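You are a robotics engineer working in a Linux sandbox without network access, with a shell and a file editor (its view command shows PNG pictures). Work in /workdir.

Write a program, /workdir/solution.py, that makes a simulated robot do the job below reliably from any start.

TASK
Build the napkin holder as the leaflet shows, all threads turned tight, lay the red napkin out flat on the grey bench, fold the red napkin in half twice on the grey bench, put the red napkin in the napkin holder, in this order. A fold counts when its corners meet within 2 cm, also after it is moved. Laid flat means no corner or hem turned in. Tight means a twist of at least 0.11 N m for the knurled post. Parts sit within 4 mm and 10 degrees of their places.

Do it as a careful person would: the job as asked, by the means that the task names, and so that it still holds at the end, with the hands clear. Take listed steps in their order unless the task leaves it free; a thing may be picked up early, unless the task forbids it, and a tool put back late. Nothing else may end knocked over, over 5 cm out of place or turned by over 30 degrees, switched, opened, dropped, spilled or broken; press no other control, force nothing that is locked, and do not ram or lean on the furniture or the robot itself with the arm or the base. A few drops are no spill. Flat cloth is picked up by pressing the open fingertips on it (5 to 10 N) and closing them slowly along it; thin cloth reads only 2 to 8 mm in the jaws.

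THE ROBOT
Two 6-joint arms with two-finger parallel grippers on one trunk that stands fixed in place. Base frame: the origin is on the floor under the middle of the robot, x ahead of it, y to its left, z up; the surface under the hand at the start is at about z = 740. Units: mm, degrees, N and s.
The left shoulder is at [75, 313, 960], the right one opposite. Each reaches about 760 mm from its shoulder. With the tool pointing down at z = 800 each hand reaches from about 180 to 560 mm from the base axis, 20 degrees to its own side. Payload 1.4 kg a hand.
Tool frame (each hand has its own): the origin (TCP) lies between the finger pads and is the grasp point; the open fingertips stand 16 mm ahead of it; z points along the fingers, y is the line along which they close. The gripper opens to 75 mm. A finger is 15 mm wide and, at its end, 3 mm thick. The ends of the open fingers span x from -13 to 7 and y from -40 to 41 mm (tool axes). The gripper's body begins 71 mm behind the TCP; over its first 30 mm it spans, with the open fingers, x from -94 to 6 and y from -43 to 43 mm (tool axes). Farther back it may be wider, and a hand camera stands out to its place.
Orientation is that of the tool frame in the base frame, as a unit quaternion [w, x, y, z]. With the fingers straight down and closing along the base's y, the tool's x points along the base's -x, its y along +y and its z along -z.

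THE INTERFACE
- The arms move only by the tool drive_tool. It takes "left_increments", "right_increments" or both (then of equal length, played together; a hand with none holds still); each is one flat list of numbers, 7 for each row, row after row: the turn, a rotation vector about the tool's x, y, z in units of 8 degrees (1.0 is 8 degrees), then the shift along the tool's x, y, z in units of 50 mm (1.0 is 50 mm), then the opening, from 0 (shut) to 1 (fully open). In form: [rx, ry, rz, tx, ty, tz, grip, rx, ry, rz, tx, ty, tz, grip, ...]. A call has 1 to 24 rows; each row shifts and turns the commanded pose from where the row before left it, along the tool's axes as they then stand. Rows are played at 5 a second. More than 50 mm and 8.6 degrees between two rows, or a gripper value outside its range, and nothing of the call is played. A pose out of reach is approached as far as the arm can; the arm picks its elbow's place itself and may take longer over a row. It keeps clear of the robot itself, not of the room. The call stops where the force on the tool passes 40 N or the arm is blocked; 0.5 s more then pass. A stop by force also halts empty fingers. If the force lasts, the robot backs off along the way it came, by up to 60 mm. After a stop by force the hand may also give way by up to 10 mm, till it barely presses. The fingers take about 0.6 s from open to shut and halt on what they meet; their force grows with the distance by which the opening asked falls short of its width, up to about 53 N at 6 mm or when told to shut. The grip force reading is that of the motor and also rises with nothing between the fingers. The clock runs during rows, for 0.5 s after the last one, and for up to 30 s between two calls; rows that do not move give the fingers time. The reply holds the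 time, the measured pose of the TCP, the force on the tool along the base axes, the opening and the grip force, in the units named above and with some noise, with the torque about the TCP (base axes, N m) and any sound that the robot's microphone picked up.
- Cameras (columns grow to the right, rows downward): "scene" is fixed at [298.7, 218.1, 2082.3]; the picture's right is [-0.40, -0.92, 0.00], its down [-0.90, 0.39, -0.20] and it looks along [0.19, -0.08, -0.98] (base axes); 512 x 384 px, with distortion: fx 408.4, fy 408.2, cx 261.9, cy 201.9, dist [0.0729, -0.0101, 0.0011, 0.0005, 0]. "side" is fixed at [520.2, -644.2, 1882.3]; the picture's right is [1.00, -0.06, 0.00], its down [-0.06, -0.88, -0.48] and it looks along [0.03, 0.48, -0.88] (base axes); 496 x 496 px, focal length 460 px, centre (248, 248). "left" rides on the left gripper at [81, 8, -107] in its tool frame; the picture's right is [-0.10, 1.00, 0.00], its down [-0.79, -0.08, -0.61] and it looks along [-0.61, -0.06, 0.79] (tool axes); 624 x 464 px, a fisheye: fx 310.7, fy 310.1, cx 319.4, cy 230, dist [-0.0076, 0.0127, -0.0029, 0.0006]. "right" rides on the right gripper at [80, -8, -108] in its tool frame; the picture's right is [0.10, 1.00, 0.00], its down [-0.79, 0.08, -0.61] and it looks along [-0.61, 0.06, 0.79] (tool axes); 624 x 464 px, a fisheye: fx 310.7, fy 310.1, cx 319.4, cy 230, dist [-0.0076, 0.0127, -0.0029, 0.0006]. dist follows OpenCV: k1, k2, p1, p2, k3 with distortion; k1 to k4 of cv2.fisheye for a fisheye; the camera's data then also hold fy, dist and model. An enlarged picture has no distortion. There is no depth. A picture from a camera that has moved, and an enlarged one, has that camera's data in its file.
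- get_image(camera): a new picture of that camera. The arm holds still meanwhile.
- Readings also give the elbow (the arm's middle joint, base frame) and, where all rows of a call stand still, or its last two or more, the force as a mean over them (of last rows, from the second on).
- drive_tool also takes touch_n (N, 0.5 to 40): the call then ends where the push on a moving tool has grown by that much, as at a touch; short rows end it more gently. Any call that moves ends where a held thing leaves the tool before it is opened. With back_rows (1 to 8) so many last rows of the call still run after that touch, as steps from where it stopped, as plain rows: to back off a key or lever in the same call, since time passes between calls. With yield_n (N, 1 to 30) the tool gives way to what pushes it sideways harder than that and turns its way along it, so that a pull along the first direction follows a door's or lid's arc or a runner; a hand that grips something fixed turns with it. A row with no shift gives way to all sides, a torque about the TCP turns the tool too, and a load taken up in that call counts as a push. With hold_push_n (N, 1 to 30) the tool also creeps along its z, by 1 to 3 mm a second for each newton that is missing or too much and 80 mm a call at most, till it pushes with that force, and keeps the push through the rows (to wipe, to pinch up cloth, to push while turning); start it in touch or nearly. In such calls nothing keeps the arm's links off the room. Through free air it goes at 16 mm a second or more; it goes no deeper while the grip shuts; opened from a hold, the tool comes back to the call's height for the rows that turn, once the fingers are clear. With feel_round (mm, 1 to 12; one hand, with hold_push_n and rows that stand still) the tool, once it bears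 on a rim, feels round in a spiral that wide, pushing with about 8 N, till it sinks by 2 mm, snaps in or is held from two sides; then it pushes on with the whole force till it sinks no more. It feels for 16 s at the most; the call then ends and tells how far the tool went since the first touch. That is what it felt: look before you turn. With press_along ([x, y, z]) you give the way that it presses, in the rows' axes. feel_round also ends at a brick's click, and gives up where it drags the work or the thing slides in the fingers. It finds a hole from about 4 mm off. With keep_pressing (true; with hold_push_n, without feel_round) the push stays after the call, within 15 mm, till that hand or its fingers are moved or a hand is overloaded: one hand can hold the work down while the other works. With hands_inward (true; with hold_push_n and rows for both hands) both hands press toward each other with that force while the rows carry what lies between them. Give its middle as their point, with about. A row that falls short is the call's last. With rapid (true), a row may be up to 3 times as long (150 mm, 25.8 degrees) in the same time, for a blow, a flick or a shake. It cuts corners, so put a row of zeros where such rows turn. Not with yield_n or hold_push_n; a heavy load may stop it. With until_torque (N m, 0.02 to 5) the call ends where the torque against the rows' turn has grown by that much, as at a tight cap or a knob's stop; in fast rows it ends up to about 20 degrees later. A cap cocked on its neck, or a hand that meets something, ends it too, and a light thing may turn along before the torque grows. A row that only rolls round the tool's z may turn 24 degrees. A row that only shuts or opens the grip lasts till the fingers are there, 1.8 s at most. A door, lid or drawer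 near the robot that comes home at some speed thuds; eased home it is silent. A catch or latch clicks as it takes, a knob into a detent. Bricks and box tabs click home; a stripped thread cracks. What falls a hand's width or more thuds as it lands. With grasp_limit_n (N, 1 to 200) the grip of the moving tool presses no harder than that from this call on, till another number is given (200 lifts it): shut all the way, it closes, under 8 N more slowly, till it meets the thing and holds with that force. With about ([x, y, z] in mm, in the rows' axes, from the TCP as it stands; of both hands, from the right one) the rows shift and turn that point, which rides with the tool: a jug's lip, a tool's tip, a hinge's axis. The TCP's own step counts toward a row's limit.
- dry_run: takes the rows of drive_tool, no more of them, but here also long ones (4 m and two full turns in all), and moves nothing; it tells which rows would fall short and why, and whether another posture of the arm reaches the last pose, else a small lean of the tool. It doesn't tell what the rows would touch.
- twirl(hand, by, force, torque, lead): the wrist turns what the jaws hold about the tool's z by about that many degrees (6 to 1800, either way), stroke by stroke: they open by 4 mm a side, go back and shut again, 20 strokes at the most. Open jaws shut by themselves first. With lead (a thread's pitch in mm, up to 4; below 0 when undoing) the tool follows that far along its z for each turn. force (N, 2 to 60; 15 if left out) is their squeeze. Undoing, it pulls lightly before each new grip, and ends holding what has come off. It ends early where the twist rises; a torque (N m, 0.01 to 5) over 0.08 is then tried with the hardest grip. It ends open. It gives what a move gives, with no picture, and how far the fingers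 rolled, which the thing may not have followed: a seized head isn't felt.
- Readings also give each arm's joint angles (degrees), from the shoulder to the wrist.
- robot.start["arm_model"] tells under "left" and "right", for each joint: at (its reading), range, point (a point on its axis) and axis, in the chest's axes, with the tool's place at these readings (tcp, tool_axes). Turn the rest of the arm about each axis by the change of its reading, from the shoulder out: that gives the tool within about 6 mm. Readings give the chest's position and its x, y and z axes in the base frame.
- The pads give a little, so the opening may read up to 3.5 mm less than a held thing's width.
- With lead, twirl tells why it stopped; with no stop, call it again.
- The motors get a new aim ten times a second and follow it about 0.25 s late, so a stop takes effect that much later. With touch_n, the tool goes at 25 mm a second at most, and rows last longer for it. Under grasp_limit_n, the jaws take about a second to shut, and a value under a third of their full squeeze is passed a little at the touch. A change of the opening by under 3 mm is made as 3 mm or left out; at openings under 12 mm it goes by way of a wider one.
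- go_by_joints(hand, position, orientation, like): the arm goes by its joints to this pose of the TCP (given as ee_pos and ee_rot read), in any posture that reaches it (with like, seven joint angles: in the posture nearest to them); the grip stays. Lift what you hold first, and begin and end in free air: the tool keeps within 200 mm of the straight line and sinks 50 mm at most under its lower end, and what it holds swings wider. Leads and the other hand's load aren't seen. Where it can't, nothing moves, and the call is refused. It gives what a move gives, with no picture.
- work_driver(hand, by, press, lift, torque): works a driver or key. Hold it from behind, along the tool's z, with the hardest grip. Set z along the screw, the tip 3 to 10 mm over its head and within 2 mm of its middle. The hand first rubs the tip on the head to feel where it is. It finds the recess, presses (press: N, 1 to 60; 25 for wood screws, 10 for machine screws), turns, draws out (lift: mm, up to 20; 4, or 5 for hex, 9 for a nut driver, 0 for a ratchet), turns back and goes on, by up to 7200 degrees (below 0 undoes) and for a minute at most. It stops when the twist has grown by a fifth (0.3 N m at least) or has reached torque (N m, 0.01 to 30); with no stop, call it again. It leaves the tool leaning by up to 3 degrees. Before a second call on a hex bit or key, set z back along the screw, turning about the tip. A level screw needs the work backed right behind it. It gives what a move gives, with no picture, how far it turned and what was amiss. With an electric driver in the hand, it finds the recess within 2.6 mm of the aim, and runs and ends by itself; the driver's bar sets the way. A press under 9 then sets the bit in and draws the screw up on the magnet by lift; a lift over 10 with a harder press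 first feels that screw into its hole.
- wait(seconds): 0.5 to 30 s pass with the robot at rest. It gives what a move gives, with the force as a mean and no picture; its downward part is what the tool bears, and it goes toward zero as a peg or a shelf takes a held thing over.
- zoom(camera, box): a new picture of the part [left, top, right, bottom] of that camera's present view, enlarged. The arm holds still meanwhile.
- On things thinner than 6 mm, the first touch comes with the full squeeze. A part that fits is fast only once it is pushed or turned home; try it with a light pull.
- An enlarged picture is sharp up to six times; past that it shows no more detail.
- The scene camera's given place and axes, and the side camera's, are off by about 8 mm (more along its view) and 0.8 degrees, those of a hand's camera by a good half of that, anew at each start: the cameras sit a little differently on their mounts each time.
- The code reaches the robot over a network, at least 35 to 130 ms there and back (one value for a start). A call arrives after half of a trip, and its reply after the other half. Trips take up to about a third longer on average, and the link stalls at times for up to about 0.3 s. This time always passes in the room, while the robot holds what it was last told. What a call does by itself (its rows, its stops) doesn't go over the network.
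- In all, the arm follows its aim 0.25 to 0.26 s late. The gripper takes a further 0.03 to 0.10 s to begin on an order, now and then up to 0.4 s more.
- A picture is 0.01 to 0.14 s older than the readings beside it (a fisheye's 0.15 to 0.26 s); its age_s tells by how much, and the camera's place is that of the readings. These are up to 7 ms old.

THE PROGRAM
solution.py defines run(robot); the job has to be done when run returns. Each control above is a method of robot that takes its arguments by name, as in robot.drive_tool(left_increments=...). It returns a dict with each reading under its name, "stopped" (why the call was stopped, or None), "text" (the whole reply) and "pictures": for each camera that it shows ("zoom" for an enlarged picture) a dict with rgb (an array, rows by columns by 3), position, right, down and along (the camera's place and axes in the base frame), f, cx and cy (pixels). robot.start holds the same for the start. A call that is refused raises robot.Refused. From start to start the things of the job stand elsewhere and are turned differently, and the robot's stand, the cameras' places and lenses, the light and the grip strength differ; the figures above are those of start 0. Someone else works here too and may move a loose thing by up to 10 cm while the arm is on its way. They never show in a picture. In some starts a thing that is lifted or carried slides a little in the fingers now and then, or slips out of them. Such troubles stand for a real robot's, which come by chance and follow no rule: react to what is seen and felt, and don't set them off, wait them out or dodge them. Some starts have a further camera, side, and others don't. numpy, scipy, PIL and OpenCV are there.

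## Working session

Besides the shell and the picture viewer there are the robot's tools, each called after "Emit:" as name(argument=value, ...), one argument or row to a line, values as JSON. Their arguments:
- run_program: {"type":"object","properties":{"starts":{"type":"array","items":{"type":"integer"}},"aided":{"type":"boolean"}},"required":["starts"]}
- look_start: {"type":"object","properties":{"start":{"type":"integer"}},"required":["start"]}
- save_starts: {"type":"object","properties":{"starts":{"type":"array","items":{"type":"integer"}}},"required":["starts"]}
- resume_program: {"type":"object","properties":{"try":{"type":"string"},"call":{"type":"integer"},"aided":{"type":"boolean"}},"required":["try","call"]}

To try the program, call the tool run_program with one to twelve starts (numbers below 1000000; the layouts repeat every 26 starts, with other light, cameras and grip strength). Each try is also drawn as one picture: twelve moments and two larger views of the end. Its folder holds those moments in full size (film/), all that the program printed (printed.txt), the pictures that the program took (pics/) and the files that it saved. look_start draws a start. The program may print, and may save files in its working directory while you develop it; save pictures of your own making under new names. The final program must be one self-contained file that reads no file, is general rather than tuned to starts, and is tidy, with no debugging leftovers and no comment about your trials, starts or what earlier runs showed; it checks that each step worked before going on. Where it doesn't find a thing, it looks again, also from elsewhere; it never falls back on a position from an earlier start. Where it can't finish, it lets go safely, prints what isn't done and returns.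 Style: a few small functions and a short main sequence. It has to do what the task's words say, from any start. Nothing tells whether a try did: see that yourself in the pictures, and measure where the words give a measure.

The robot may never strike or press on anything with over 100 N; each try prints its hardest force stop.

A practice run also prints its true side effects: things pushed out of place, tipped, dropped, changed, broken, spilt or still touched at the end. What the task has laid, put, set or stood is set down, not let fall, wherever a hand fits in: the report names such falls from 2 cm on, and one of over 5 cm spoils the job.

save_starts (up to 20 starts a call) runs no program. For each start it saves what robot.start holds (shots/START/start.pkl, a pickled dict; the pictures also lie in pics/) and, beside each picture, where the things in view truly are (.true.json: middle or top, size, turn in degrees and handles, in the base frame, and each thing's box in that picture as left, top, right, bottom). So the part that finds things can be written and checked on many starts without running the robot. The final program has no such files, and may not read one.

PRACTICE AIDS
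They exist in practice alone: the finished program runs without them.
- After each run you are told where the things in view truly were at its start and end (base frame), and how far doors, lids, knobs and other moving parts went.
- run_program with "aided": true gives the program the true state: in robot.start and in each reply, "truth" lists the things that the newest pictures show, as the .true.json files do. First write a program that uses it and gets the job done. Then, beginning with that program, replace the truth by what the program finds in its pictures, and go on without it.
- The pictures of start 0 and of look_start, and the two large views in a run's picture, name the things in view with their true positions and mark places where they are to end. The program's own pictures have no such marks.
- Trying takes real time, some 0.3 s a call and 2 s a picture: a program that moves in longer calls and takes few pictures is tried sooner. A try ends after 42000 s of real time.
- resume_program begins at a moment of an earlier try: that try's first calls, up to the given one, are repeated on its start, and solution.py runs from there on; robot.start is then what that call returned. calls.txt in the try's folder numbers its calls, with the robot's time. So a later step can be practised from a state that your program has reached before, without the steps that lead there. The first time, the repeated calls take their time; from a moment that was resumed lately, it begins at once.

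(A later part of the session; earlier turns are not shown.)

```bash
cd /workdir && cp -r src src_bak_0830 && cat > /tmp/e1.py <<'EOF'
from sub import sub
H='h_handling.py'
sub(H,'''PINCH_OPENING, PRE_LIFT = 42.0, 32.0
''','''PINCH_OPENING = 42.0
HEM_INSET, SIDE_INSET = 7.0 + PINCH_OPENING / 2, 11.0  # from the hems to the middle of a pinch, along and across its closing way
BRIM_AIM = 21.0  # the first fold's upper hem is set down so far short of the lower one, which leaves a brim of about 12 mm
''')
sub(H,'FACES = [5.0, -2.0]\n','')
sub(H,'''FOLD_PULL =''','''LAP_PULL = Pull([(-105, 372, 0), (-105, 345, 0)], [(23, 300, 0), (130, 208, 0), (180, 130, 0)],
                [(115, 142, 0), (65, 122, 0), (28, 87, -5), (5, 50, -14), (-7, 24, -20), (-4, 10, -20), (0, 4, -20)], 30)
FOLD_PULL =''')
sub(H,'''"place closing cost skew exact even opening press brim leans faces shut", defaults=(0.0, 0.0, True, False, PINCH_OPENING, 12.0, False, (0, 10, 20, 27, 38), False, 0.0))''',
'''"place closing cost skew exact even opening press brim leans",
                               defaults=(0.0, 0.0, True, False, PINCH_OPENING, 12.0, False, (0, 10, 20, 27, 38)))''')
sub(H,'''heading(inward), CLOTH_Z)
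        self.span''','''heading(inward), level(room, places.mean(0)))
        self.span''')
sub(H,'''        stops = np.array([flat_pose(*at(stop)[:2], heading(stop[:3, 0]), stop[2, 3]) for stop in self.stops[1:]]) if pinch.faces else self.stops[1:]
        tools, leans = within_reach(hand, moved(stops @''','''        tools, leans = within_reach(hand, moved(self.stops[1:] @''')
sub(H,'''        options = [(pinch.cost + (lean / 13) ** 2, pinch, flat_pose(*pinch.place, heading(pinch.closing), CLOTH_Z + abs(lean) / 10) @ turn(X, lean) @ turn(Z, yaw) @ DOWN @ pose(-FINGERTIPS))
''','''        options = [(pinch.cost + (lean / 13) ** 2, pinch, flat_pose(*pinch.place, heading(pinch.closing), level(self.room, pinch.place) + abs(lean) / 10)
                    @ turn(X, lean) @ turn(Z, yaw) @ DOWN @ pose(-FINGERTIPS))
''')
sub(H,'''        if self.pinches[sign][0].faces:
            pinch = self.pinches[sign][0]
            options = [((58 - lean) / 2, pinch, self.start @ shift(FACES[0], sign * self.span / 2, FACES[1]) @ turn(X, -sign * lean) @ DOWN @ pose(-FINGERTIPS)) for lean in pinch.leans]
''','')
sub(H,'pinch.opening * (not pinch.faces)','pinch.opening')
sub(H,'self.parting * (not pinch.faces)','self.parting')
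sub(H,'''    def paths(self, first, last=None):''','''    def turned(self, way):
        """Where a direction of the napkin points after the move."""
        return turn(Z, heading(self.stops[-1, :3, 1]) - heading(self.start[:3, 1]))[:2, :2] @ way

    def paths(self, first, last=None):''')
sub(H,'''        self.through(landing, -2, 14)
        print("   down", [hand.width for hand in self.grips])
        watch_down(self)
        self.leave()
''','''        self.land(landing)
        print("   down", [hand.width for hand in self.grips])
        watch_down(self)
        self.leave()

    def land(self, first):
        self.through(first, -2, 14)
''')
sub(H,'''class Scoop(Drape):''','''class Lap(Drape):
    """Fold a flat napkin: lift it by its near hem, lay the lower half out away from the robot, and bring the held hem back over that."""

    def take(self, cloth):
        self.stripes = cloth.lengthwise(self.start @ shift(-HEM_INSET))
        return super().take(cloth)

    def land(self, first):
        with contextlib.suppress(Mishap):
            hem, stripes = lower_hem(self.room, self.end)
            end = hem @ shift(BRIM_AIM, wave_shift(stripes / self.stripes))
            print("   lower hem", untwist(inv(self.end) @ end))
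            require(np.all(np.less(apart(end, self.end), (70, 10))), "the lower half lies askew")
            self.stops[first:], self.end = end @ inv(self.end) @ self.stops[first:], end
        self.through(first, -4, 25)
        self.through(-4, -2, 8)

    def leave(self):
        steps = ((3, 2, 10), (7, 4, 20), (12, 7, 30), (16, 13, 30), (22, 25, 30), (25, 55, PINCH_OPENING))  # back, up, and the opening
        self.room.rig.drive({hand: [(moved(path[0], self.end[:3, :3] @ (back, 0, rise)), opening) for back, rise, opening in steps]
                             for hand, path in self.paths(-3).items()})


class Scoop(Drape):''')
sub(H,'''        watch_pinch(rig, 'shut')
        return shifts if self.held() else {}
''','''        watch_pinch(rig, 'shut')
        self.shifts, bites = shifts, {hand: [moved(hand.pose, 4 * Z)] for hand in paths}
        if self.held():
            self.through(1, 2, 25)
        if not self.held():
            sweep(rig, bites, 15)
        return shifts if self.held() else {}
''')
sub(H,'abs(miss) < 3.5 and','abs(miss) < 5.5 and')
sub(H,'''np.maximum([*np.arange(hand.opening, 11, -5)[1:], 0, 0], pinch.shut))] for hand, pinch in pinches.items()}):''','''[*np.arange(hand.opening, 11, -5)[1:], 0, 0])] for hand in pinches}):''')
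sub(H,'''[pressed(hand, pinch.shut)] * 3 for hand, pinch in pinches.items()})''','''[pressed(hand, 0)] * 3 for hand in pinches})''')
sub(H,'''[hand for hand, pinch in pinches.items() if not pinch.shut])''','''pinches)''')

G='g_cloth.py'
sub(G,'''        self.plan, cell = plan, plan.cell
''','''        self.plan, self.level, cell = plan, plan.points[0, 0, 2], plan.cell
''')
sub(G,'''

def find_napkin(room):''','''
    def lengthwise(self, hem):
        """The wave of the stripes that run along a frame's x, just inside the hem at its origin."""
        steps = np.arange(-175, 175)
        points = strip(at(hem)[:2], hem[:2, 1], steps, np.arange(8, 60, 4)[:, None] * hem[:2, 0])
        seen = self.read(self.plan.seen, points).min(1) > 0.9
        require(seen.sum() > 2 * STRIPES, "the napkin's hem is hidden")
        return stripe_wave(self.read(self.red, points)[seen], steps[seen])


def level(room, place):
    """The height of cloth that lies at a place, on the bench or in the holder."""
    return CLOTH_Z + HOLDER_TOP * within(np.r_[place, 0], room.holder, HOLDER_HALF)


def find_napkin(room):''')
sub(G,'''    outline = Cloth(bench_plan(room, wide, CLOTH_Z, 2.0), room.grey).outline
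    low, high = outline.min(0) - 30, outline.max(0) + 30
    near = room.rig.zoom(wide, box(*zip(low, high), (CLOTH_Z,)))
    return Cloth(Plan(near, CLOTH_Z, low, high, 1.0), room.grey)
''','''    rough = Cloth(bench_plan(room, wide, CLOTH_Z, 2.0), room.grey)
    low, high = rough.outline.min(0) - 30, rough.outline.max(0) + 30
    near = room.rig.zoom(wide, box(*zip(low, high), (CLOTH_Z,)))
    return Cloth(Plan(near, level(room, rough.centre), low, high, 1.0), room.grey)


def lower_hem(room, guess):
    """While the hands hold the napkin up by one hem: the frame of the other, which lies on the bench, and the stripes there."""
    xs, ys = np.arange(-120.0, 90), np.arange(-165.0, 166, 5)
    view = room.rig.zoom(room.rig.overview(), carry(guess, box(xs[[0, -1]], (-190, 190), (0,))))
    cloth = Cloth(bench_plan(room, view, CLOTH_Z, 1.0), room.grey)
    red = cloth.read(cloth.red, strip(at(guess)[:2], guess[:2, 0], xs, ys[:, None] * guess[:2, 1])) > 0.3
    xs, ys = xs[red.argmax(0)][red.any(0)], ys[red.any(0)]
    require(len(ys) > 20, "the napkin's hem is hidden")
    lines = [np.polyfit(ys[[i, j]], xs[[i, j]], 1) for i in range(0, len(ys), 3) for j in range(i + 15, len(ys), 3)]
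    near = max((np.abs(np.polyval(line, ys) - xs) < 3 for line in lines), key=np.sum)
    slope, x = np.polyfit(ys[near], xs[near], 1)
    hem = guess @ shift(x) @ turn(Z, -np.degrees(slope))
    return hem, cloth.lengthwise(hem)
''')
sub(G,'plan = Plan(view, CLOTH_Z, place + guess[:2] - 64','plan = Plan(view, cloth.level, place + guess[:2] - 64')

F='f_assemble.py'
s=open('/workdir/src/'+F).read()
a=s.index('def dragged(holder'); b=s.index('def fit_step(')
s=s[:a]+'''def roomy(room, holder):
    """From 0 to 3, how well a pose of the holder suits the building, and leaves room for the napkin."""
    return workable(room, holder, 22) * (1 + np.digitize(lane(room, holder), (LANE - 20, LANE + 20)))


def dragged(holder, socket, by):
    """Where the holder ends when one of its sockets is dragged a little way."""
    point, lever = carry(holder, socket), holder[:3, :3] @ socket
    swing = np.degrees(np.cross(lever, by)[2] / (lever[:2] @ lever[:2] + 170 ** 2))
    return pose(point + by) @ turn(Z, swing) @ pose(-point) @ holder


def stands_free(room, holder):
    """Whether the holder at this pose is on the bench, and has come too near to nothing."""
    rims = [carry(place, box(*[np.linspace(-HOLDER_HALF, HOLDER_HALF, 7)] * 2, (8,))) for place in (holder, room.holder)]
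    things = [(block, -10) for block in room.heap] + [(block, 5) for block in [*room.clutter, Block(room.board, (*BOARD_HALF, 99))]]
    return within(rims[0], room.bench, BENCH_SIZE / 2 + 25).all() and all(
        block.distance(rims[0]).min() > min(least, block.distance(rims[1]).min()) for block, least in things)


def socket_grips(room, socket):
    """The free grips on a socket, in the holder's frame and the best first. A rail has to stand between the fingers."""
    hand, tools = room.rig.right, room.holder @ pose(socket) @ attitudes((0, 15, 30)) @ shift(z=-16)
    tools = tools[np.minimum(hand.slack(tools), hand.slack(backed(tools, LOOK_BACK))) > 4]
    grips = inv(room.holder) @ (tools[room.clearance(hand, tools, 32, other=False) > 1] if len(tools) else tools)
    if any(part.fast and part.kind is RAIL for part in room.parts):
        grips = grips[np.abs(grips[:, 0, 1]) > 0.99]
    return grips[np.argsort(10 * grips[:, 2, 2] - grips[:, :3, 0] @ unit(socket))]


def plan_drag(room, rating):
    """The shortest of the drags that bring the holder to a best rated pose: a socket grip, and the holder's poses on the way."""
    hand, best = room.rig.right, (0, None, None)
    drags = [(socket, grips, turn(Z, way)[:3, 0], [room.holder]) for socket in box((-SOCKET_X, SOCKET_X), (-SOCKET_Y, SOCKET_Y), (HOLDER_TOP + 4,))
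             for grips in [socket_grips(room, socket)] if len(grips) for way in range(0, 360, 20)]
    for socket, grips, way, path in sorted(drags, key=lambda drag: drag[2][0]) * 22:
        holder = dragged(path[-1], socket, 15 * way)
        if best[0] < 3 and stands_free(room, holder):
            path.append(holder)
            tools = np.array(path)[:, None] @ grips
            good = np.minimum(hand.slack(tools[::-3]).min(0), hand.slack(backed(tools[-1], 75))) > 4
            if good.any():
                best = max(best, (rating(room, holder), grips[good.argmax()], np.array(path)), key=lambda drag: drag[0])
    require(best[0], "the holder cannot be brought within reach")
    return best[1:]


def drag_holder(room, rating=roomy):
    """Pull the holder along by one of its sockets; returns whether the hand got a hold of that."""
    hand = room.rig.right
    grip, path = plan_drag(room, rating)
    print("   drag", at(grip), at(path[0]), heading(path[0, :3, 0]), at(path[-1]), heading(path[-1, :3, 0]))
    travel(room, hand, backed(room.holder @ grip, LOOK_BACK), 50)
    run_in(hand, sight_holder(room, hand.picture())[0].value @ grip, 32)
    held = 11 < hand.jaws(0) < 20
    if held:
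        for goal in [*path[1:], path[-1]] @ inv(path[0]) @ hand.pose:
            hand.go(hand.corrected(goal, 0.9, 70), 12)
        place_holder(room, hand.pose @ inv(grip))
        hand.go(hand.pose)
    release(room, hand, 16)
    hand.go(backed(hand.aim, 30), opening=50)
    print("   dragged", held, at(room.holder), heading(room.holder[:3, 0]))
    sight_holder(room, hand.picture(), reaches=WIDE_SEARCH)
    print("   sighted", at(room.holder), heading(room.holder[:3, 0]))
    return held


'''+s[b:]
open('/workdir/src/'+F,'w').write(s)
sub(F,'''    """Take steps till one tells that the thing is done; after a mishap, recover first."""''','''    """Take steps till one has a result, and return that; after a mishap, recover first."""''')
sub(F,'''            if step():
                return
''','''            result = step()
            if result:
                return result
''')
sub(F,'lambda: drag_holder(room) or True','lambda: drag_holder(room)')

I='i_napkin.py'
s=open('/workdir/src/'+I).read()
a=s.index('HEM_INSET = 7.0'); b=s.index('def tip_pinches')
s=s[:a].rstrip()+'\n\n'+s[b:]
a=s.index('def is_flat('); b=s.index('def middle_pinches(')
s=s[:a]+'''def is_flat(cloth, leeway=0.0):
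    """Whether the napkin lies flat with no corner or hem turned in."""
    corners = np.array([tip.place for tip in cloth.tips if tip.true > 0.2 * 0.5 ** leeway])
    if len(corners) != 4 or cloth.share < 0.95 - leeway / 300:
        return False
    hems = np.linspace(corners, np.roll(corners, 1, 0), 24)
    return norm(hems[-1] - hems[0]).min() > NAPKIN - 15 - leeway and norm(hems[..., None, :] - cloth.outline).min(-1).max() < 12 + leeway


def plan_first_fold(room, cloth):
    """An inner layer slips through the jaws. So this fold leaves the lower layer a brim, by which it is held for the second one."""
    expect(cloth.share > 0.9, "the napkin does not lie flat")
    inward, yaw = cloth.side(X[:2])[0], heading(room.bench[:, 0])
    corners = [min(cloth.tips, key=lambda tip: tip.place @ (inward + s * square_to(inward))) for s in (1, -1)]
    end = free_place(room, (NAPKIN / 2 + 60, NAPKIN), yaw, (440, 10)) @ shift(BRIM_AIM - NAPKIN / 4)
    return Lap(room, [tip_pinches(cloth, tip._replace(true=1), inward, True) for tip in corners], inward, end, LAP_PULL, NAPKIN + 5).plan()


'''+s[b:]
a=s.index('def at_brim(')
s=s[:a]+'''def fold_drape(room, brim, closed):
    """Lift the once folded napkin by its middle line, so that the halves hang side by side, and pull them out together."""
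    pinches = [[brim._replace(opening=48, press=9, brim=True, leans=(20, 27))], [closed._replace(opening=48, press=9)]]
    for wanted in ((400, 110), (390, 10), (450, 10)):
        middle = free_place(room, (NAPKIN / 2, NAPKIN / 2 + 40), heading(room.bench[:, 0]), wanted)
        drape = Drape(room, pinches, middle[:2, 0], middle @ shift(PINCH_OPENING / 2 - NAPKIN / 4), FOLD_PULL).plan()
        if drape.grips:
            break
    return drape


def plan_turn(room, cloth, opened):
    """Turn the once folded napkin on the bench, so that both hands reach the middle of its long edges. `opened` points to its open edge."""
    check_first_fold(cloth, opened)
    opened, middle, _ = cloth.side(opened)
    start, best = flat_pose(*middle, heading(opened), CLOTH_Z), (np.inf, None)
    for by, aside in itertools.product((100, -100, 112, -112), (5, 35)):
        end = free_place(room, (NAPKIN / 2, NAPKIN), heading(-room.bench[:, 0]) + by, (400, aside), 45)
        fold = fold_drape(room, *(Pinch(carry(end, (x, 0, 0))[:2], end[:2, 1]) for x in (NAPKIN / 4 - 6, 10 - NAPKIN / 4)))
        if fold.cost < best[0]:
            slide = Slide(room, carry(start, np.outer((1, -1), (np.sign(by) * 65, 85, 0)))[:, :2], end @ inv(start)).plan()
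            print("   turn", by, at(end), slide.cost, fold.cost)
            best = min(best, (slide.cost / 2 + fold.cost + 2 * room.whims(()), slide), key=lambda choice: choice[0])
    require(best[1], "the folded napkin cannot be turned")
    return best[1]


def plan_second_fold(room, cloth, opened):
    check_first_fold(cloth, opened)
    return fold_drape(room, *middle_pinches(cloth, opened, (10, 14)))


def check_first_fold(cloth, opened):
    expect(np.all(np.abs(cloth.rectangle()[1] - (NAPKIN / 2 + 5, NAPKIN)) < 14), "the first fold is not even")


def check_second_fold(cloth, inward, opened):
    expect(np.all(np.abs(cloth.rectangle()[1] - NAPKIN / 2 - 4) < 12), "the second fold is not even")


def crease_pinches(cloth, inward, opened):
    """At both ends of the second fold, from which the napkin lies `inward`."""
    (inward, middle, length), (opened, _, half), pinches = cloth.side(inward), cloth.side(opened), []
    for outward, inset in ((opened, 9), (-opened, 16)):
        corner = middle - length * inward + half * outward
        crease, edge = cloth.edge(corner - 25 * outward, -inward), cloth.edge(corner + 30 * inward, outward)
        pinches.append(Pinch(crease + ((edge - crease) @ outward - inset) * outward, -inward, opening=30))
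    return pinches


def stow_scoop(room, pinches):
    """Lift the folded napkin by its second fold, and pull it out in the holder."""
    best = (np.inf, None)
    for yaw, by, back in itertools.product((0, 90, 180, 270), (0, 8, -8), (72, 62)):
        end = room.holder @ turn(Z, yaw + by) @ shift(-back, 0, HOLDER_TOP + 2)
        if end[0, 0] > 0.6:
            scoop = Scoop(room, [[pinch] for pinch in pinches], -pinches[0].closing, end, STOW_PULL).plan()
            best = min(best, (scoop.cost + abs(by) / 2 - back, scoop), key=lambda choice: choice[0])
    return best[1]


def central(room, holder):
    """From 0 to 3, how well both hands can lay the napkin in the holder at this pose."""
    x, y, yaw = *at(holder)[:2], (heading(holder[:3, 0]) + 62) % 90 - 45
    return np.digitize(min(43 - abs(x - 468), y + 255 - 5 * room.mishaps, 2 * (25 - abs(yaw))), (-10, 5, 18))


def plan_stow(room, cloth, inward, opened):
    """Where the hands do not both reach into the holder, that is first drawn nearer."""
    check_second_fold(cloth, inward, opened)
    pinches = crease_pinches(cloth, inward, opened)
    scoop = stow_scoop(room, pinches)
    if not scoop:
        move_holder(room, cloth, central)
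        scoop = stow_scoop(room, pinches)
    require(scoop, "the hands cannot bring the napkin to the holder")
    return scoop


def move_holder(room, cloth, rating):
    """Drag the holder, keeping it clear of the napkin."""
    frame, size = cloth.rectangle()
    room.heap = [Block(frame, (*size / 2, 0), 30)]
    try:
        drag_holder(room, rating)
    finally:
        room.heap = []


# ---------------------------------------------------------------- the job

def let_go_and_look(room):
    """After a mishap with the napkin: leave it, and see where the holder and the board stand."""
    let_go(room.rig, dict.fromkeys(room.rig.hands, PINCH_OPENING), 30)
    relocate_boards(room)


def make(room, what, plan, *ways):
    """Look at the napkin, plan a move, make it and return it; after a mishap, begin again with the look."""
    def step():
        cloth = find_napkin(room)
        move = plan(room, cloth, *ways)
        move.play(cloth)
        return move
    return persist(room, what, step, lambda: let_go_and_look(room), 4)


def spread(room):
    """Lift the napkin and pull it out, and smooth what is nearly flat, till it lies flat."""
    moves = ""  # so far: r for a rough pull, h for a pull by a hem, s for a smoothing, d for a drag of the holder

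    def step():
        nonlocal moves
        cloth = find_napkin(room)
        if is_flat(cloth, np.clip(moves.count("h") - 3, 0, 6)):
            return True
        on_holder = within(np.pad(cloth.outline, [(0, 0), (0, 1)]), room.holder, HOLDER_HALF).any()
        if lane(room, room.holder) < LANE - 40 and not on_holder and moves.count("d") < 2:
            moves += "d"
            return move_holder(room, cloth, roomy)
        lays = moves.rpartition("r")[2].count("h")
        slide = moves.endswith(("h", "hs")) and cloth.share > 0.7 and plan_smoothing(room, cloth)
        move = slide or plan_spread(room, cloth, lays == 0 or lays < 3 and cloth.share > 0.8)
        moves += "s" if slide else "h" if move.pull is HEM_PULL else "r"
        move.play(cloth)
        room.mishaps //= 2
    persist(room, "lay the napkin out flat", step, lambda: let_go_and_look(room), 12)


def fold_and_stow(room):
    """Each move is planned from a look that checks the move before."""
    opened = -make(room, "fold the napkin", plan_first_fold).end[:2, 0]
    opened = make(room, "turn the napkin", plan_turn, opened).turned(opened)
    fold = make(room, "fold the napkin again", plan_second_fold, opened)
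    scoop = make(room, "put the napkin in the holder", plan_stow, fold.end[:2, 0], fold.turned(opened))
    cloth = find_napkin(room)
    check_second_fold(cloth, scoop.end[:2, 0], scoop.turned(fold.turned(opened)))
    expect(within(np.pad(cloth.outline, [(0, 0), (0, 1)]), room.holder, HOLDER_HALF).all(), "the napkin hangs out of the holder")


def serve_napkin(room, rounds=6):
    """A napkin that has come to lie badly is spread and folded afresh."""
    room.heap = []
    for _ in range(rounds):
        try:
            spread(room)
            return fold_and_stow(room)
        except Failed as failure:
            print(f"Beginning again with the napkin: {failure}.")
    raise Failed("the napkin is not lying folded in the holder")


def clear_hands(room):
    """Set down what the hands still hold, and move them out of the way."""
    for hand in room.rig.hands:
        with contextlib.suppress(Failed):
            if hand.part:
                put_down(room, hand)
        with contextlib.suppress(Failed):
            park(room, hand)


def run(robot):
    room, left = Room(robot), "building the holder, and laying out, folding and stowing the napkin"
    try:
        survey(room)
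        build_holder(room)
        left = "laying out, folding and stowing the napkin"
        serve_napkin(room)
        print("Done: the folded napkin lies in the finished holder.")
    except (Failed, robot.Refused) as failure:
        print(f"Not done: {left} ({failure}).")
    clear_hands(room)
'''
open('/workdir/src/'+I,'w').write(s)
sub('a_geometry.py','''def unit(v):''','''def expect(good, otherwise):
    if not good:
        raise Failed(otherwise)


def unit(v):''')
sub('e_parts.py','''def relocate(room):
    """Look anew at the whole bench, where things may have been moved."""
    holder, board = find_boards(room)''','''def relocate_boards(room):
    holder, board = find_boards(room)''')
sub('e_parts.py','''        place_board(room, board)
    park(room, *room.rig.hands)''','''        place_board(room, board)


def relocate(room):
    """Look anew at the whole bench, where things may have been moved."""
    relocate_boards(room)
    park(room, *room.rig.hands)''')
sub('d_survey.py','''    calibration.add_scene()''','''    calibration.add_scene()
    find_clutter(room)''')
EOF
./py /tmp/e1.py; python3 build.py; ls tests | tr '\n' ' '; grep -l build_holder tests/*.py | xargs -n1 sh -c 'echo == $0; cat $0' | head -60
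```

```text
air1.py asm1.py asm2.py batch1.py batch2.py c1.py calib.py close.py cloth0.py cloth1.py cloth2.py cloth3.py cloth_common.py common.py common_old.py d1.py d2.py d3.py dry1.py dry2.py dry3.py edgelab.py find1.py flat1.py flat2.py flat3.py flat4.py fling1.py fold1.py fold2.py fold3.py fold4.py fold5.py hang.py l1.py look3.py meet1.py meetlab.py ob1.py ob2.py ob3.py ob4.py outback.py pinch1.py pinch2.py pinchlab.py pl.py shake1.py side1.py spread1.py stow1.py stow2.py survey.py t1.py t2.py t3.py t4.py t5.py t6.py t7.py t7c.py t8.py t8c.py twolab.py twolab1.py twolab2.py w1.py wipe.py == tests/asm1.py
@guard
def run(robot):
    room = surveyed(robot); rig = room.rig
    park(room, *rig.hands); find_clutter(room)
    build_holder(room)
    park(room, *rig.hands); checkpoint(room, 'built'); clock(room, 'built'); say('built', rig.robot.n, round(rig.reply['time']))
```

```bash
cd /workdir && ./py - <<'EOF'
from sub import sub
sub('d_survey.py','''            break
    return places
''','''            break
    return [place if share > 0.6 or before is None else before for share, place, before in zip(shares, places, (room.holder, room.board))]
''')
EOF
python3 build.py; cat > dev/off6.py <<'EOF'
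from built import *
import lib,time,multiprocessing as mp
lib.print=lambda *a,**k:None
def hs(h): return '(%3.0f %4.0f %3.0f)'%(*at(h)[:2],(heading(h[:3,0])+62)%90-62)
def one(i):
    room=built(i); room.heap=[]; t0=time.time()
    for p in room.parts: p.kind = {'post': POST, 'rail': RAIL}.get(p.kind.name, PLATE); p.balls = p.kind.balls
    out=[i,hs(room.holder),'lane %.0f'%lane(room,room.holder)]
    try:
        best=None
        for by, aside in itertools.product((100, -100, 112, -112), (5, 35)):
            end = free_place(room, (NAPKIN / 2, NAPKIN), heading(-room.bench[:, 0]) + by, (400, aside), 45)
            fold = fold_drape(room, *(Pinch(carry(end, (x, 0, 0))[:2], end[:2, 1]) for x in (NAPKIN / 4 - 6, 10 - NAPKIN / 4)))
            if best is None or fold.cost<best.cost: best=fold
        out+=['f2 %.0f'%best.cost, at(best.end)[:2].round()]
        cr=best.end@shift(-15); pins=[Pinch(carry(cr,(0,s*84,0))[:2],-cr[:2,0],opening=30) for s in (1,-1)]
        s=stow_scoop(room,pins); out+=['direct %s'%(s and round(s.cost))]
        for k in range(2):
          if not s:
            room.heap=[Block(cr@shift(94),(94,97,0),30)]
            g,path=plan_drag(room,central); room.heap=[]; place_holder(room,path[-1]); out+=['drag',15*(len(path)-1),hs(path[-1]),central(room,path[-1])]
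            s=stow_scoop(room,pins); out+=[s and round(s.cost)]
    except Failed as e: out.append(str(e))
    return ' '.join(map(str,out))+' t%.0f'%(time.time()-t0)
if __name__=='__main__':
    for l in mp.Pool(4).imap(one,sorted(BUILT)): print(l,flush=True)
EOF
nproc; cd dev && timeout 560 ../py off6.py
```

```text
2
0 (423 -293  -7) lane 448 f2 10 [327. 110.] direct 15 t10
1 (483 -257 -31) lane 379 f2 10 [327. 134.] direct 20 t9
2 (413 -303  27) lane 436 f2 10 [327. 110.] direct None drag 180 (476 -220  -3) 3 14 t11
3 (500 -371 -48) lane 8 f2 16 [357. 230.] direct None drag 120 (499 -258 -40) 1 None drag 15 (504 -244 -39) 2 None t13
4 (376 -330  24) lane 400 f2 13 [327.  60.] direct None drag 180 (486 -248   1) 2 16 t12
5 (474 -313  17) lane 475 f2 11 [347. 110.] direct None drag 135 (483 -220  -2) 3 15 t9
6 (403 -387   7) lane 428 f2 10 [377.  10.] direct None the holder cannot be brought within reach t9
7 (379 -255  -8) lane 408 f2 14 [327. 110.] direct 13 t10
8 (470 -335 -27) lane 480 f2 10 [327. 110.] direct None drag 105 (457 -231 -29) 3 17 t12
9 (423 -386  17) lane 436 f2 10 [327.  20.] direct None the holder cannot be brought within reach t10
10 (391 -354  -3) lane 446 f2 10 [327.  20.] direct 23 t11
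11 (454 -449   6) lane 480 f2 14 [377.  10.] direct None drag 195 (505 -264  13) 1 21 t10
12 (445 -271  -8) lane 426 f2 11 [327. 110.] direct 16 t9
13 (484 -291  24) lane 376 f2 10 [327. 110.] direct None drag 120 (438 -228   5) 2 20 t11
14 (358 -287 -30) lane 441 f2 10 [327. 130.] direct 30 t10
15 (474 -352  12) lane 396 f2 9 [337.  10.] direct 37 t9
16 (499 -462  20) lane 512 f2 10 [327.  90.] direct None drag 285 (477 -231 -13) 3 16 t9
17 (425 -175  18) lane 409 f2 12 [327. 200.] direct 12 t9
19 (394 -257   2) lane 456 f2 15 [327. 120.] direct 15 t10
20 (378 -385  -2) lane 453 f2 9 [337.  20.] direct None drag 165 (464 -244  -0) 2 14 t15
21 (431 -358 -24) lane 390 f2 9 [327.  30.] direct None drag 135 (420 -258  -6) 1 15 t14
22 (409 -304  16) lane 430 f2 10 [327. 110.] direct None drag 150 (453 -233  -8) 3 14 t12
23 (384 -267  12) lane 401 f2 10 [327. 110.] direct 24 t9
24 (393 -330   7) lane 562 f2 12 [327. 110.] direct 24 t7
25 (487 -331  21) lane 485 f2 12 [347. 110.] direct None drag 180 (454 -198  -2) 3 13 t6
```

```bash
cd /workdir/dev && rm -f ../a.png && ../py built.py
```

```text
(no output)
```

View /workdir/a.png

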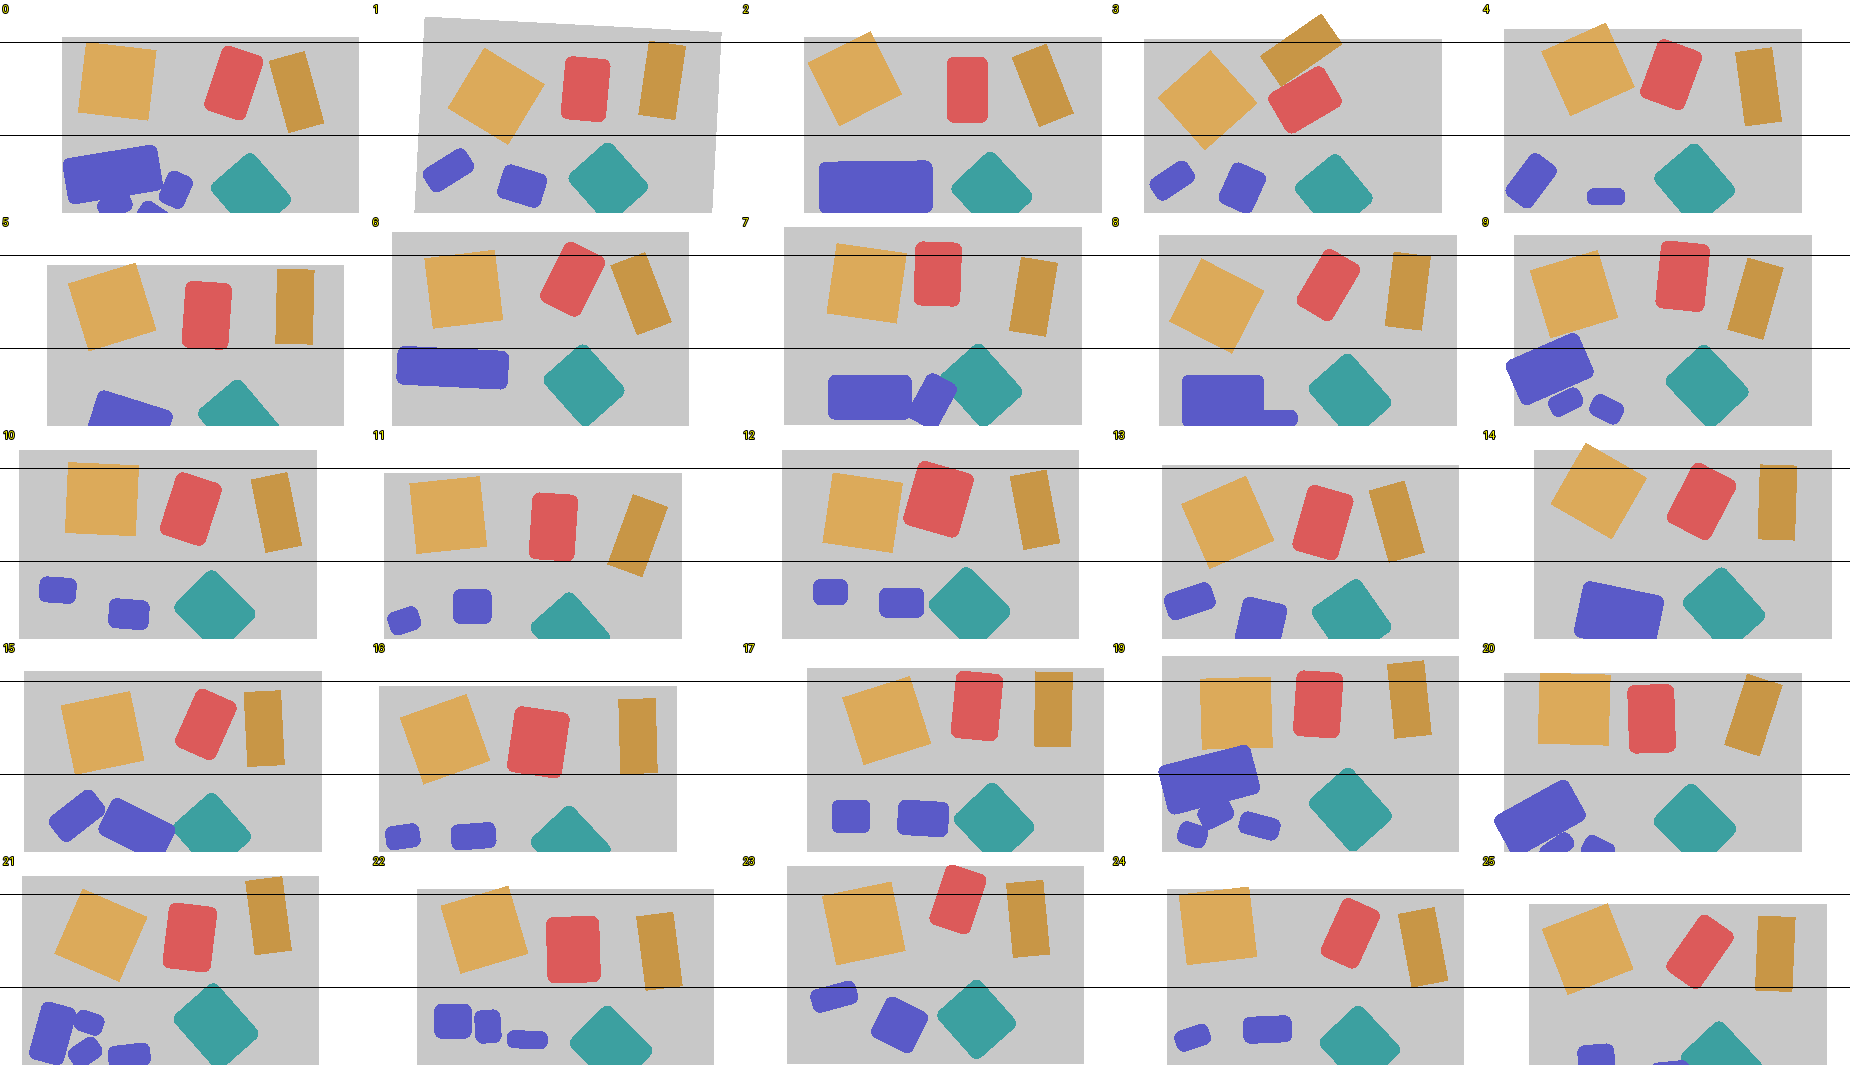

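```bash
cd /workdir && ./py - <<'EOF'
from sub import sub
sub('i_napkin.py','''    return np.digitize(min(43 - abs(x - 468), y + 255 - 5 * room.mishaps, 2 * (25 - abs(yaw))), (-10, 5, 18))''',
'''    return np.clip(min(43 - abs(x - 468), y + 255 - 8 * room.mishaps, 2 * (25 - abs(yaw))) // 8 + 10, 0, 12) / 4''')
sub('dev/off6.py',"sorted(BUILT))","[int(a) for a in sys.argv[1:]] or sorted(BUILT))")
sub('dev/off6.py',"Pool(4)","Pool(2)")
EOF
python3 build.py; cd dev && timeout 560 ../py off6.py 6 9 11 21 4 13; cat > off7.py <<'EOF'
from built import *
import lib,time,pickle
lib.print=lambda *a,**k:None
def hs(h): return '(%3.0f %4.0f %3.0f)'%(*at(h)[:2],(heading(h[:3,0])+62)%90-62)
for i in sorted(BUILT):
    room=built(i); d=pickle.load(open(f'/workdir/cache/{i}.pkl','rb')); room.bench,room.holder,room.board=d['room']; list_parts(room); t0=time.time()
    out=[i,hs(room.holder),'lane %.0f'%lane(room,room.holder),workable(room,room.holder,4)]
    if lane(room,room.holder)<LANE or not out[-1]:
        try:
            g,path=plan_drag(room,roomy); out+=[15*(len(path)-1),hs(path[-1]),'lane %.0f'%lane(room,path[-1]),roomy(room,path[-1]),round(np.degrees(np.arccos(-g[2,2])))]
        except Failed as e: out.append(e)
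    print(*out,'t%.0f'%(time.time()-t0),flush=True)
EOF
timeout 400 ../py off7.py
```

```text
6 (403 -387   7) lane 428 f2 10 [377.  10.] direct None drag 150 (454 -284 -12) 1.5 17 t5
9 (423 -386  17) lane 436 f2 10 [327.  20.] direct None drag 180 (417 -275 -12) 1.75 15 t6
11 (454 -449   6) lane 480 f2 14 [377.  10.] direct None drag 195 (505 -264  13) 2.0 21 t5
21 (431 -358 -24) lane 390 f2 9 [327.  30.] direct None drag 180 (430 -253   6) 2.5 24 t7
4 (376 -330  24) lane 400 f2 13 [327.  60.] direct None drag 165 (476 -255   2) 2.5 16 t6
13 (484 -291  24) lane 376 f2 10 [327. 110.] direct None drag 180 (468 -158  -0) 3.0 12 t6Traceback (most recent call last):
  File "/workdir/dev/off7.py", line 6, in <module>
    room=built(i); d=pickle.load(open(f'/workdir/cache/{i}.pkl','rb')); room.bench,room.holder,room.board=d['room']; list_parts(room); t0=time.time()
                                                                        ^^^^^^^^^^^^^^^^^^^^^^^^^^^^^^^^^
ValueError: too many values to unpack (expected 3)
```

```bash
cd /workdir/dev && sed -i "s/=d\['room'\];/=d['room'][:3];/" off7.py && timeout 500 ../py off7.py
```

```text
0 (529 -248  -5) lane 406 False 105 (444 -307  -1) lane 474 3 0 t1
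1 (488 -261 -30) lane 384 True 90 (493 -340 -39) lane 455 3 15 t6
2 (494 -298 -61) lane 430 False 105 (420 -321  15) lane 472 3 0 t1
3 (502 -374 -48) lane 429 True 30 (490 -400 -50) lane 456 3 0 t2
4 (499 -427  25) lane 497 False 180 (397 -417 -36) lane 476 3 0 t1
5 (568 -338   9) lane 516 False 90 (483 -325  14) lane 492 3 0 t1
6 (408 -388   7) lane 434 True 30 (390 -410   5) lane 460 3 0 t2
7 (382 -256  -7) lane 411 True 45 (385 -286  -1) lane 456 3 0 t3
8 (514 -340 -15) lane 513 False 75 (471 -309 -26) lane 466 3 15 t6
9 (421 -386  17) lane 435 True 30 (400 -406  16) lane 457 3 0 t1
10 (393 -353  -2) lane 446 True t0
11 (498 -443  -2) lane 484 False 75 (450 -457   9) lane 480 3 15 t5
12 (445 -271  -8) lane 427 True 30 (435 -291  -4) lane 456 3 0 t2
13 (521 -261  10) lane 367 False 120 (470 -368  14) lane 468 3 15 t9
14 (434 -284 -31) lane 437 False 75 (367 -298 -25) lane 457 3 15 t1
15 (525 -360  10) lane 408 False 75 (468 -409  10) lane 457 3 0 t1
16 (536 -455   9) lane 525 False 75 (491 -465  21) lane 513 3 30 t4
17 (470 -184  16) lane 421 False 45 (444 -220  14) lane 460 3 15 t1
19 (394 -259   2) lane 458 True t0
20 (462 -464 -31) lane 483 False 195 (371 -401   1) lane 471 3 15 t1
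21 (457 -359 -25) lane 389 False 90 (441 -413 -11) lane 465 3 0 t3
22 (478 -283 -57) lane 389 False 195 (400 -373   2) lane 528 3 30 t2
23 (385 -270  12) lane 403 True 60 (364 -317   6) lane 462 3 0 t5
24 (484 -260  -6) lane 492 False 165 (374 -377   1) lane 623 3 15 t2
25 (531 -320  14) lane 486 False 75 (488 -327  26) lane 474 3 15 t5
```

```bash
cd /workdir && cat > tests/full0.py <<'EOF'
class Stop(BaseException): pass
_hot = [_tm.time()]; story = []; count = [0]; cur = {}
def hot(robot):
    stops = open('/workdir/stop').read().split() if _os.path.exists('/workdir/stop') else []
    if str(start_no()) in stops or 'all' in stops or _tm.time() - robot.t0 > CAP: raise Stop()
    if _os.path.exists('/workdir/hot.py') and _os.path.getmtime('/workdir/hot.py') != _hot[0]:
        _hot[0] = _os.path.getmtime('/workdir/hot.py'); exec(compile(open('/workdir/hot.py').read(), 'hot.py', 'exec'), globals()); print('[hot]'); return True
_zoom = Rig.zoom
def _zoom2(s, *a, **k):
    s.last_zoom = _zoom(s, *a, **k); return s.last_zoom
Rig.zoom = _zoom2
def tell(s):
    story.append(s); print('STORY', s); open('story.txt', 'w').write(' '.join(story) + f' | {(_tm.time() - cur["t0"]) / 60:.0f}min\n')
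_survey = survey
def survey(room):
    _survey(room); robot = room.rig.robot; cur['room'] = room
    d = [(at(p) - t['centre'])[:2] for n, p in (('napkin holder', room.holder), ('rail board', room.board)) for t in robot.truth if t['name'] == n and 'centre' in t]
    room.off = np.r_[np.mean(d, 0), 0] if d else np.zeros(3); checkpoint(room, 'surveyed'); clock(room, 'surveyed')
_run = run
@guard
def run(robot):
    cur['t0'] = robot.t0
    try: hot(robot); _run(robot)
    except Stop: tell('STOPPED')
    finally: tell('END'); say(open('story.txt').read())
EOF
cat > tests/hooks.py <<'EOF'
CAP = 5400
def tcs(room):
    t = things(room.rig, 'red napkin'); return np.array(t[0]['own_corners']) + room.off if t else np.zeros((4, 3))
def pair_gaps(tc): return sorted(round(float(norm(tc[a] - tc[b]))) for a, b in itertools.combinations(range(4), 2))
def state(room, frame):
    tc = tcs(room); p = carry(inv(frame), tc)
    return f'{pair_gaps(tc)[1]:3d} {pair_gaps(tc)[-1]:3d} x' + ' '.join('%4.0f' % v for v in p[:, 0]) + ' y' + ' '.join('%4.0f' % v for v in p[:, 1]) + ' z' + ' '.join('%3.0f' % v for v in p[:, 2])
def _wrap():
    g = globals(); o = dict(g)
    def find_napkin(room):
        c = o['find_napkin'](room); z = c.view = room.rig.last_zoom; count[0] += 1; c.name = f'n{count[0]:02d}'
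        z.truth = things(room.rig, 'red napkin'); z.grey = room.grey; z.off = room.off; z.level = c.level; z.holder = room.holder; keep(z, c.name)
        c.open = z.truth[0]['lies_open'] if z.truth else -1; c.tc = tcs(room); cur['c'] = c
        if 'move' in cur: print('ST laid', state(room, getattr(cur['move'], 'end', cur['move'].stops[-1])))
        checkpoint(room, c.name); clock(room, f'{c.name} open {c.open} share {c.share:.2f} size {c.rectangle()[1].round()}')
        gp = pair_gaps(c.tc)
        tell(f'{count[0]}:' + (f'{c.share * 100:.0f}%' if not z.truth else f'<{gp[-1]}>' if gp[-1] < 60 else f'({gp[0]},{gp[1]})' if gp[1] < 45 else f'{c.open * 100:.0f}'))
        return c
    def persist(room, what, step, recover, most=10):
        def guarded(f):
            def call():
                hot(room.rig.robot)
                try: return f()
                except Failed as e: tell(f'[{str(e)[:28]}]'); raise
                except Exception as e:
                    print(_tb.format_exc()); tell(f'BUG {e!r}'[:60]); t = _tm.time()
                    while _tm.time() - t < 900 and not hot(room.rig.robot): _tm.sleep(5)
                    raise Mishap('bug')
            return call
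        return o['persist'](room, what, guarded(step), guarded(recover), most)
    def build_holder(room):
        o['build_holder'](room); checkpoint(room, 'built'); clock(room, 'built'); tell(f'BUILT{(_tm.time() - cur["t0"]) / 60:.0f}')
    def drag_holder(room, *a):
        tell('drag'); return o['drag_holder'](room, *a)
    def fold_and_stow(room):
        tell('FLAT'); o['fold_and_stow'](room); tell('DONE')
    def lower_hem(room, guess):
        try: return o['lower_hem'](room, guess)
        finally: z = room.rig.last_zoom; z.end = guess; z.grey = room.grey; keep(z, cur['c'].name + 'swing'); print('ST swing', state(room, guess))
    def checker(name, index):
        def check(cloth, *ways):
            cloth.view.ways = ways; keep(cloth.view, cloth.name)
            try: o[name](cloth, *ways)
            except Failed:
                if not cloth.view.truth: raise
                tell('no')
            expect(not cloth.view.truth or pair_gaps(cloth.tc)[index] <= 30, name)
        return check
    def player(play):
        def wrapped(d, cloth):
            kind = {HEM_PULL[0][0]: 'H', ROUGH_PULL[0][0]: 'r', LAP_PULL[0][0]: 'LAP', FOLD_PULL[0][0]: 'F2', STOW_PULL[0][0]: 'STOW'}[d.pull[0][0]] if hasattr(d, 'pull') else 's' if d.widest > d.span else 'T'
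            tell(kind + '*' * (len(d.grips) == 1)); cur['move'] = d; print('ST from', state(d.room, d.start), round(d.cost) if d.grips else None, at(d.start).round(), at(d.stops[-1]).round())
            cloth.view.marks = [(p[1].place - 19 * p[1].closing, p[1].place + 19 * p[1].closing) for p in d.grips.values()]; keep(cloth.view, cloth.name)
            return play(d, cloth)
        return wrapped
    Drape.play, Slide.play = player(Drape.play), player(Slide.play)
    g.update(find_napkin=find_napkin, persist=persist, build_holder=build_holder, drag_holder=drag_holder, fold_and_stow=fold_and_stow, lower_hem=lower_hem,
             check_first_fold=checker('check_first_fold', 1), check_second_fold=checker('check_second_fold', -1))
_wrap()
EOF
cat > hot.sh <<'EOF'
#!/bin/sh
cd /workdir; cat src/f_assemble.py src/g_cloth.py src/h_handling.py src/i_napkin.py tests/hooks.py > hot.tmp && python3 -c "compile(open('hot.tmp').read(),'h','exec')" && mv hot.tmp hot.py
python3 -c "
import glob; open('/workdir/dev/lib.py','w').write(''.join(open(f).read() for f in sorted(glob.glob('/workdir/src/*.py'))))"
EOF
cat > st.sh <<'EOF'
#!/bin/sh
cd /workdir/runs; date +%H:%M; for d in $1_start*; do echo "${d#*start}: $(cat $d/story.txt 2>/dev/null)"; done
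EOF
chmod +x hot.sh st.sh; rm -f hot.py stop; python3 build.py tests/hooks.py tests/full0.py; python3 -m pyflakes solution.py 2>/dev/null | head; df -h /workdir | tail -1; ls runs | tail -3
```

```text
/dev/vda        252G  7.5G   74G  10% /
138_start2
139_start3
140_start2
```

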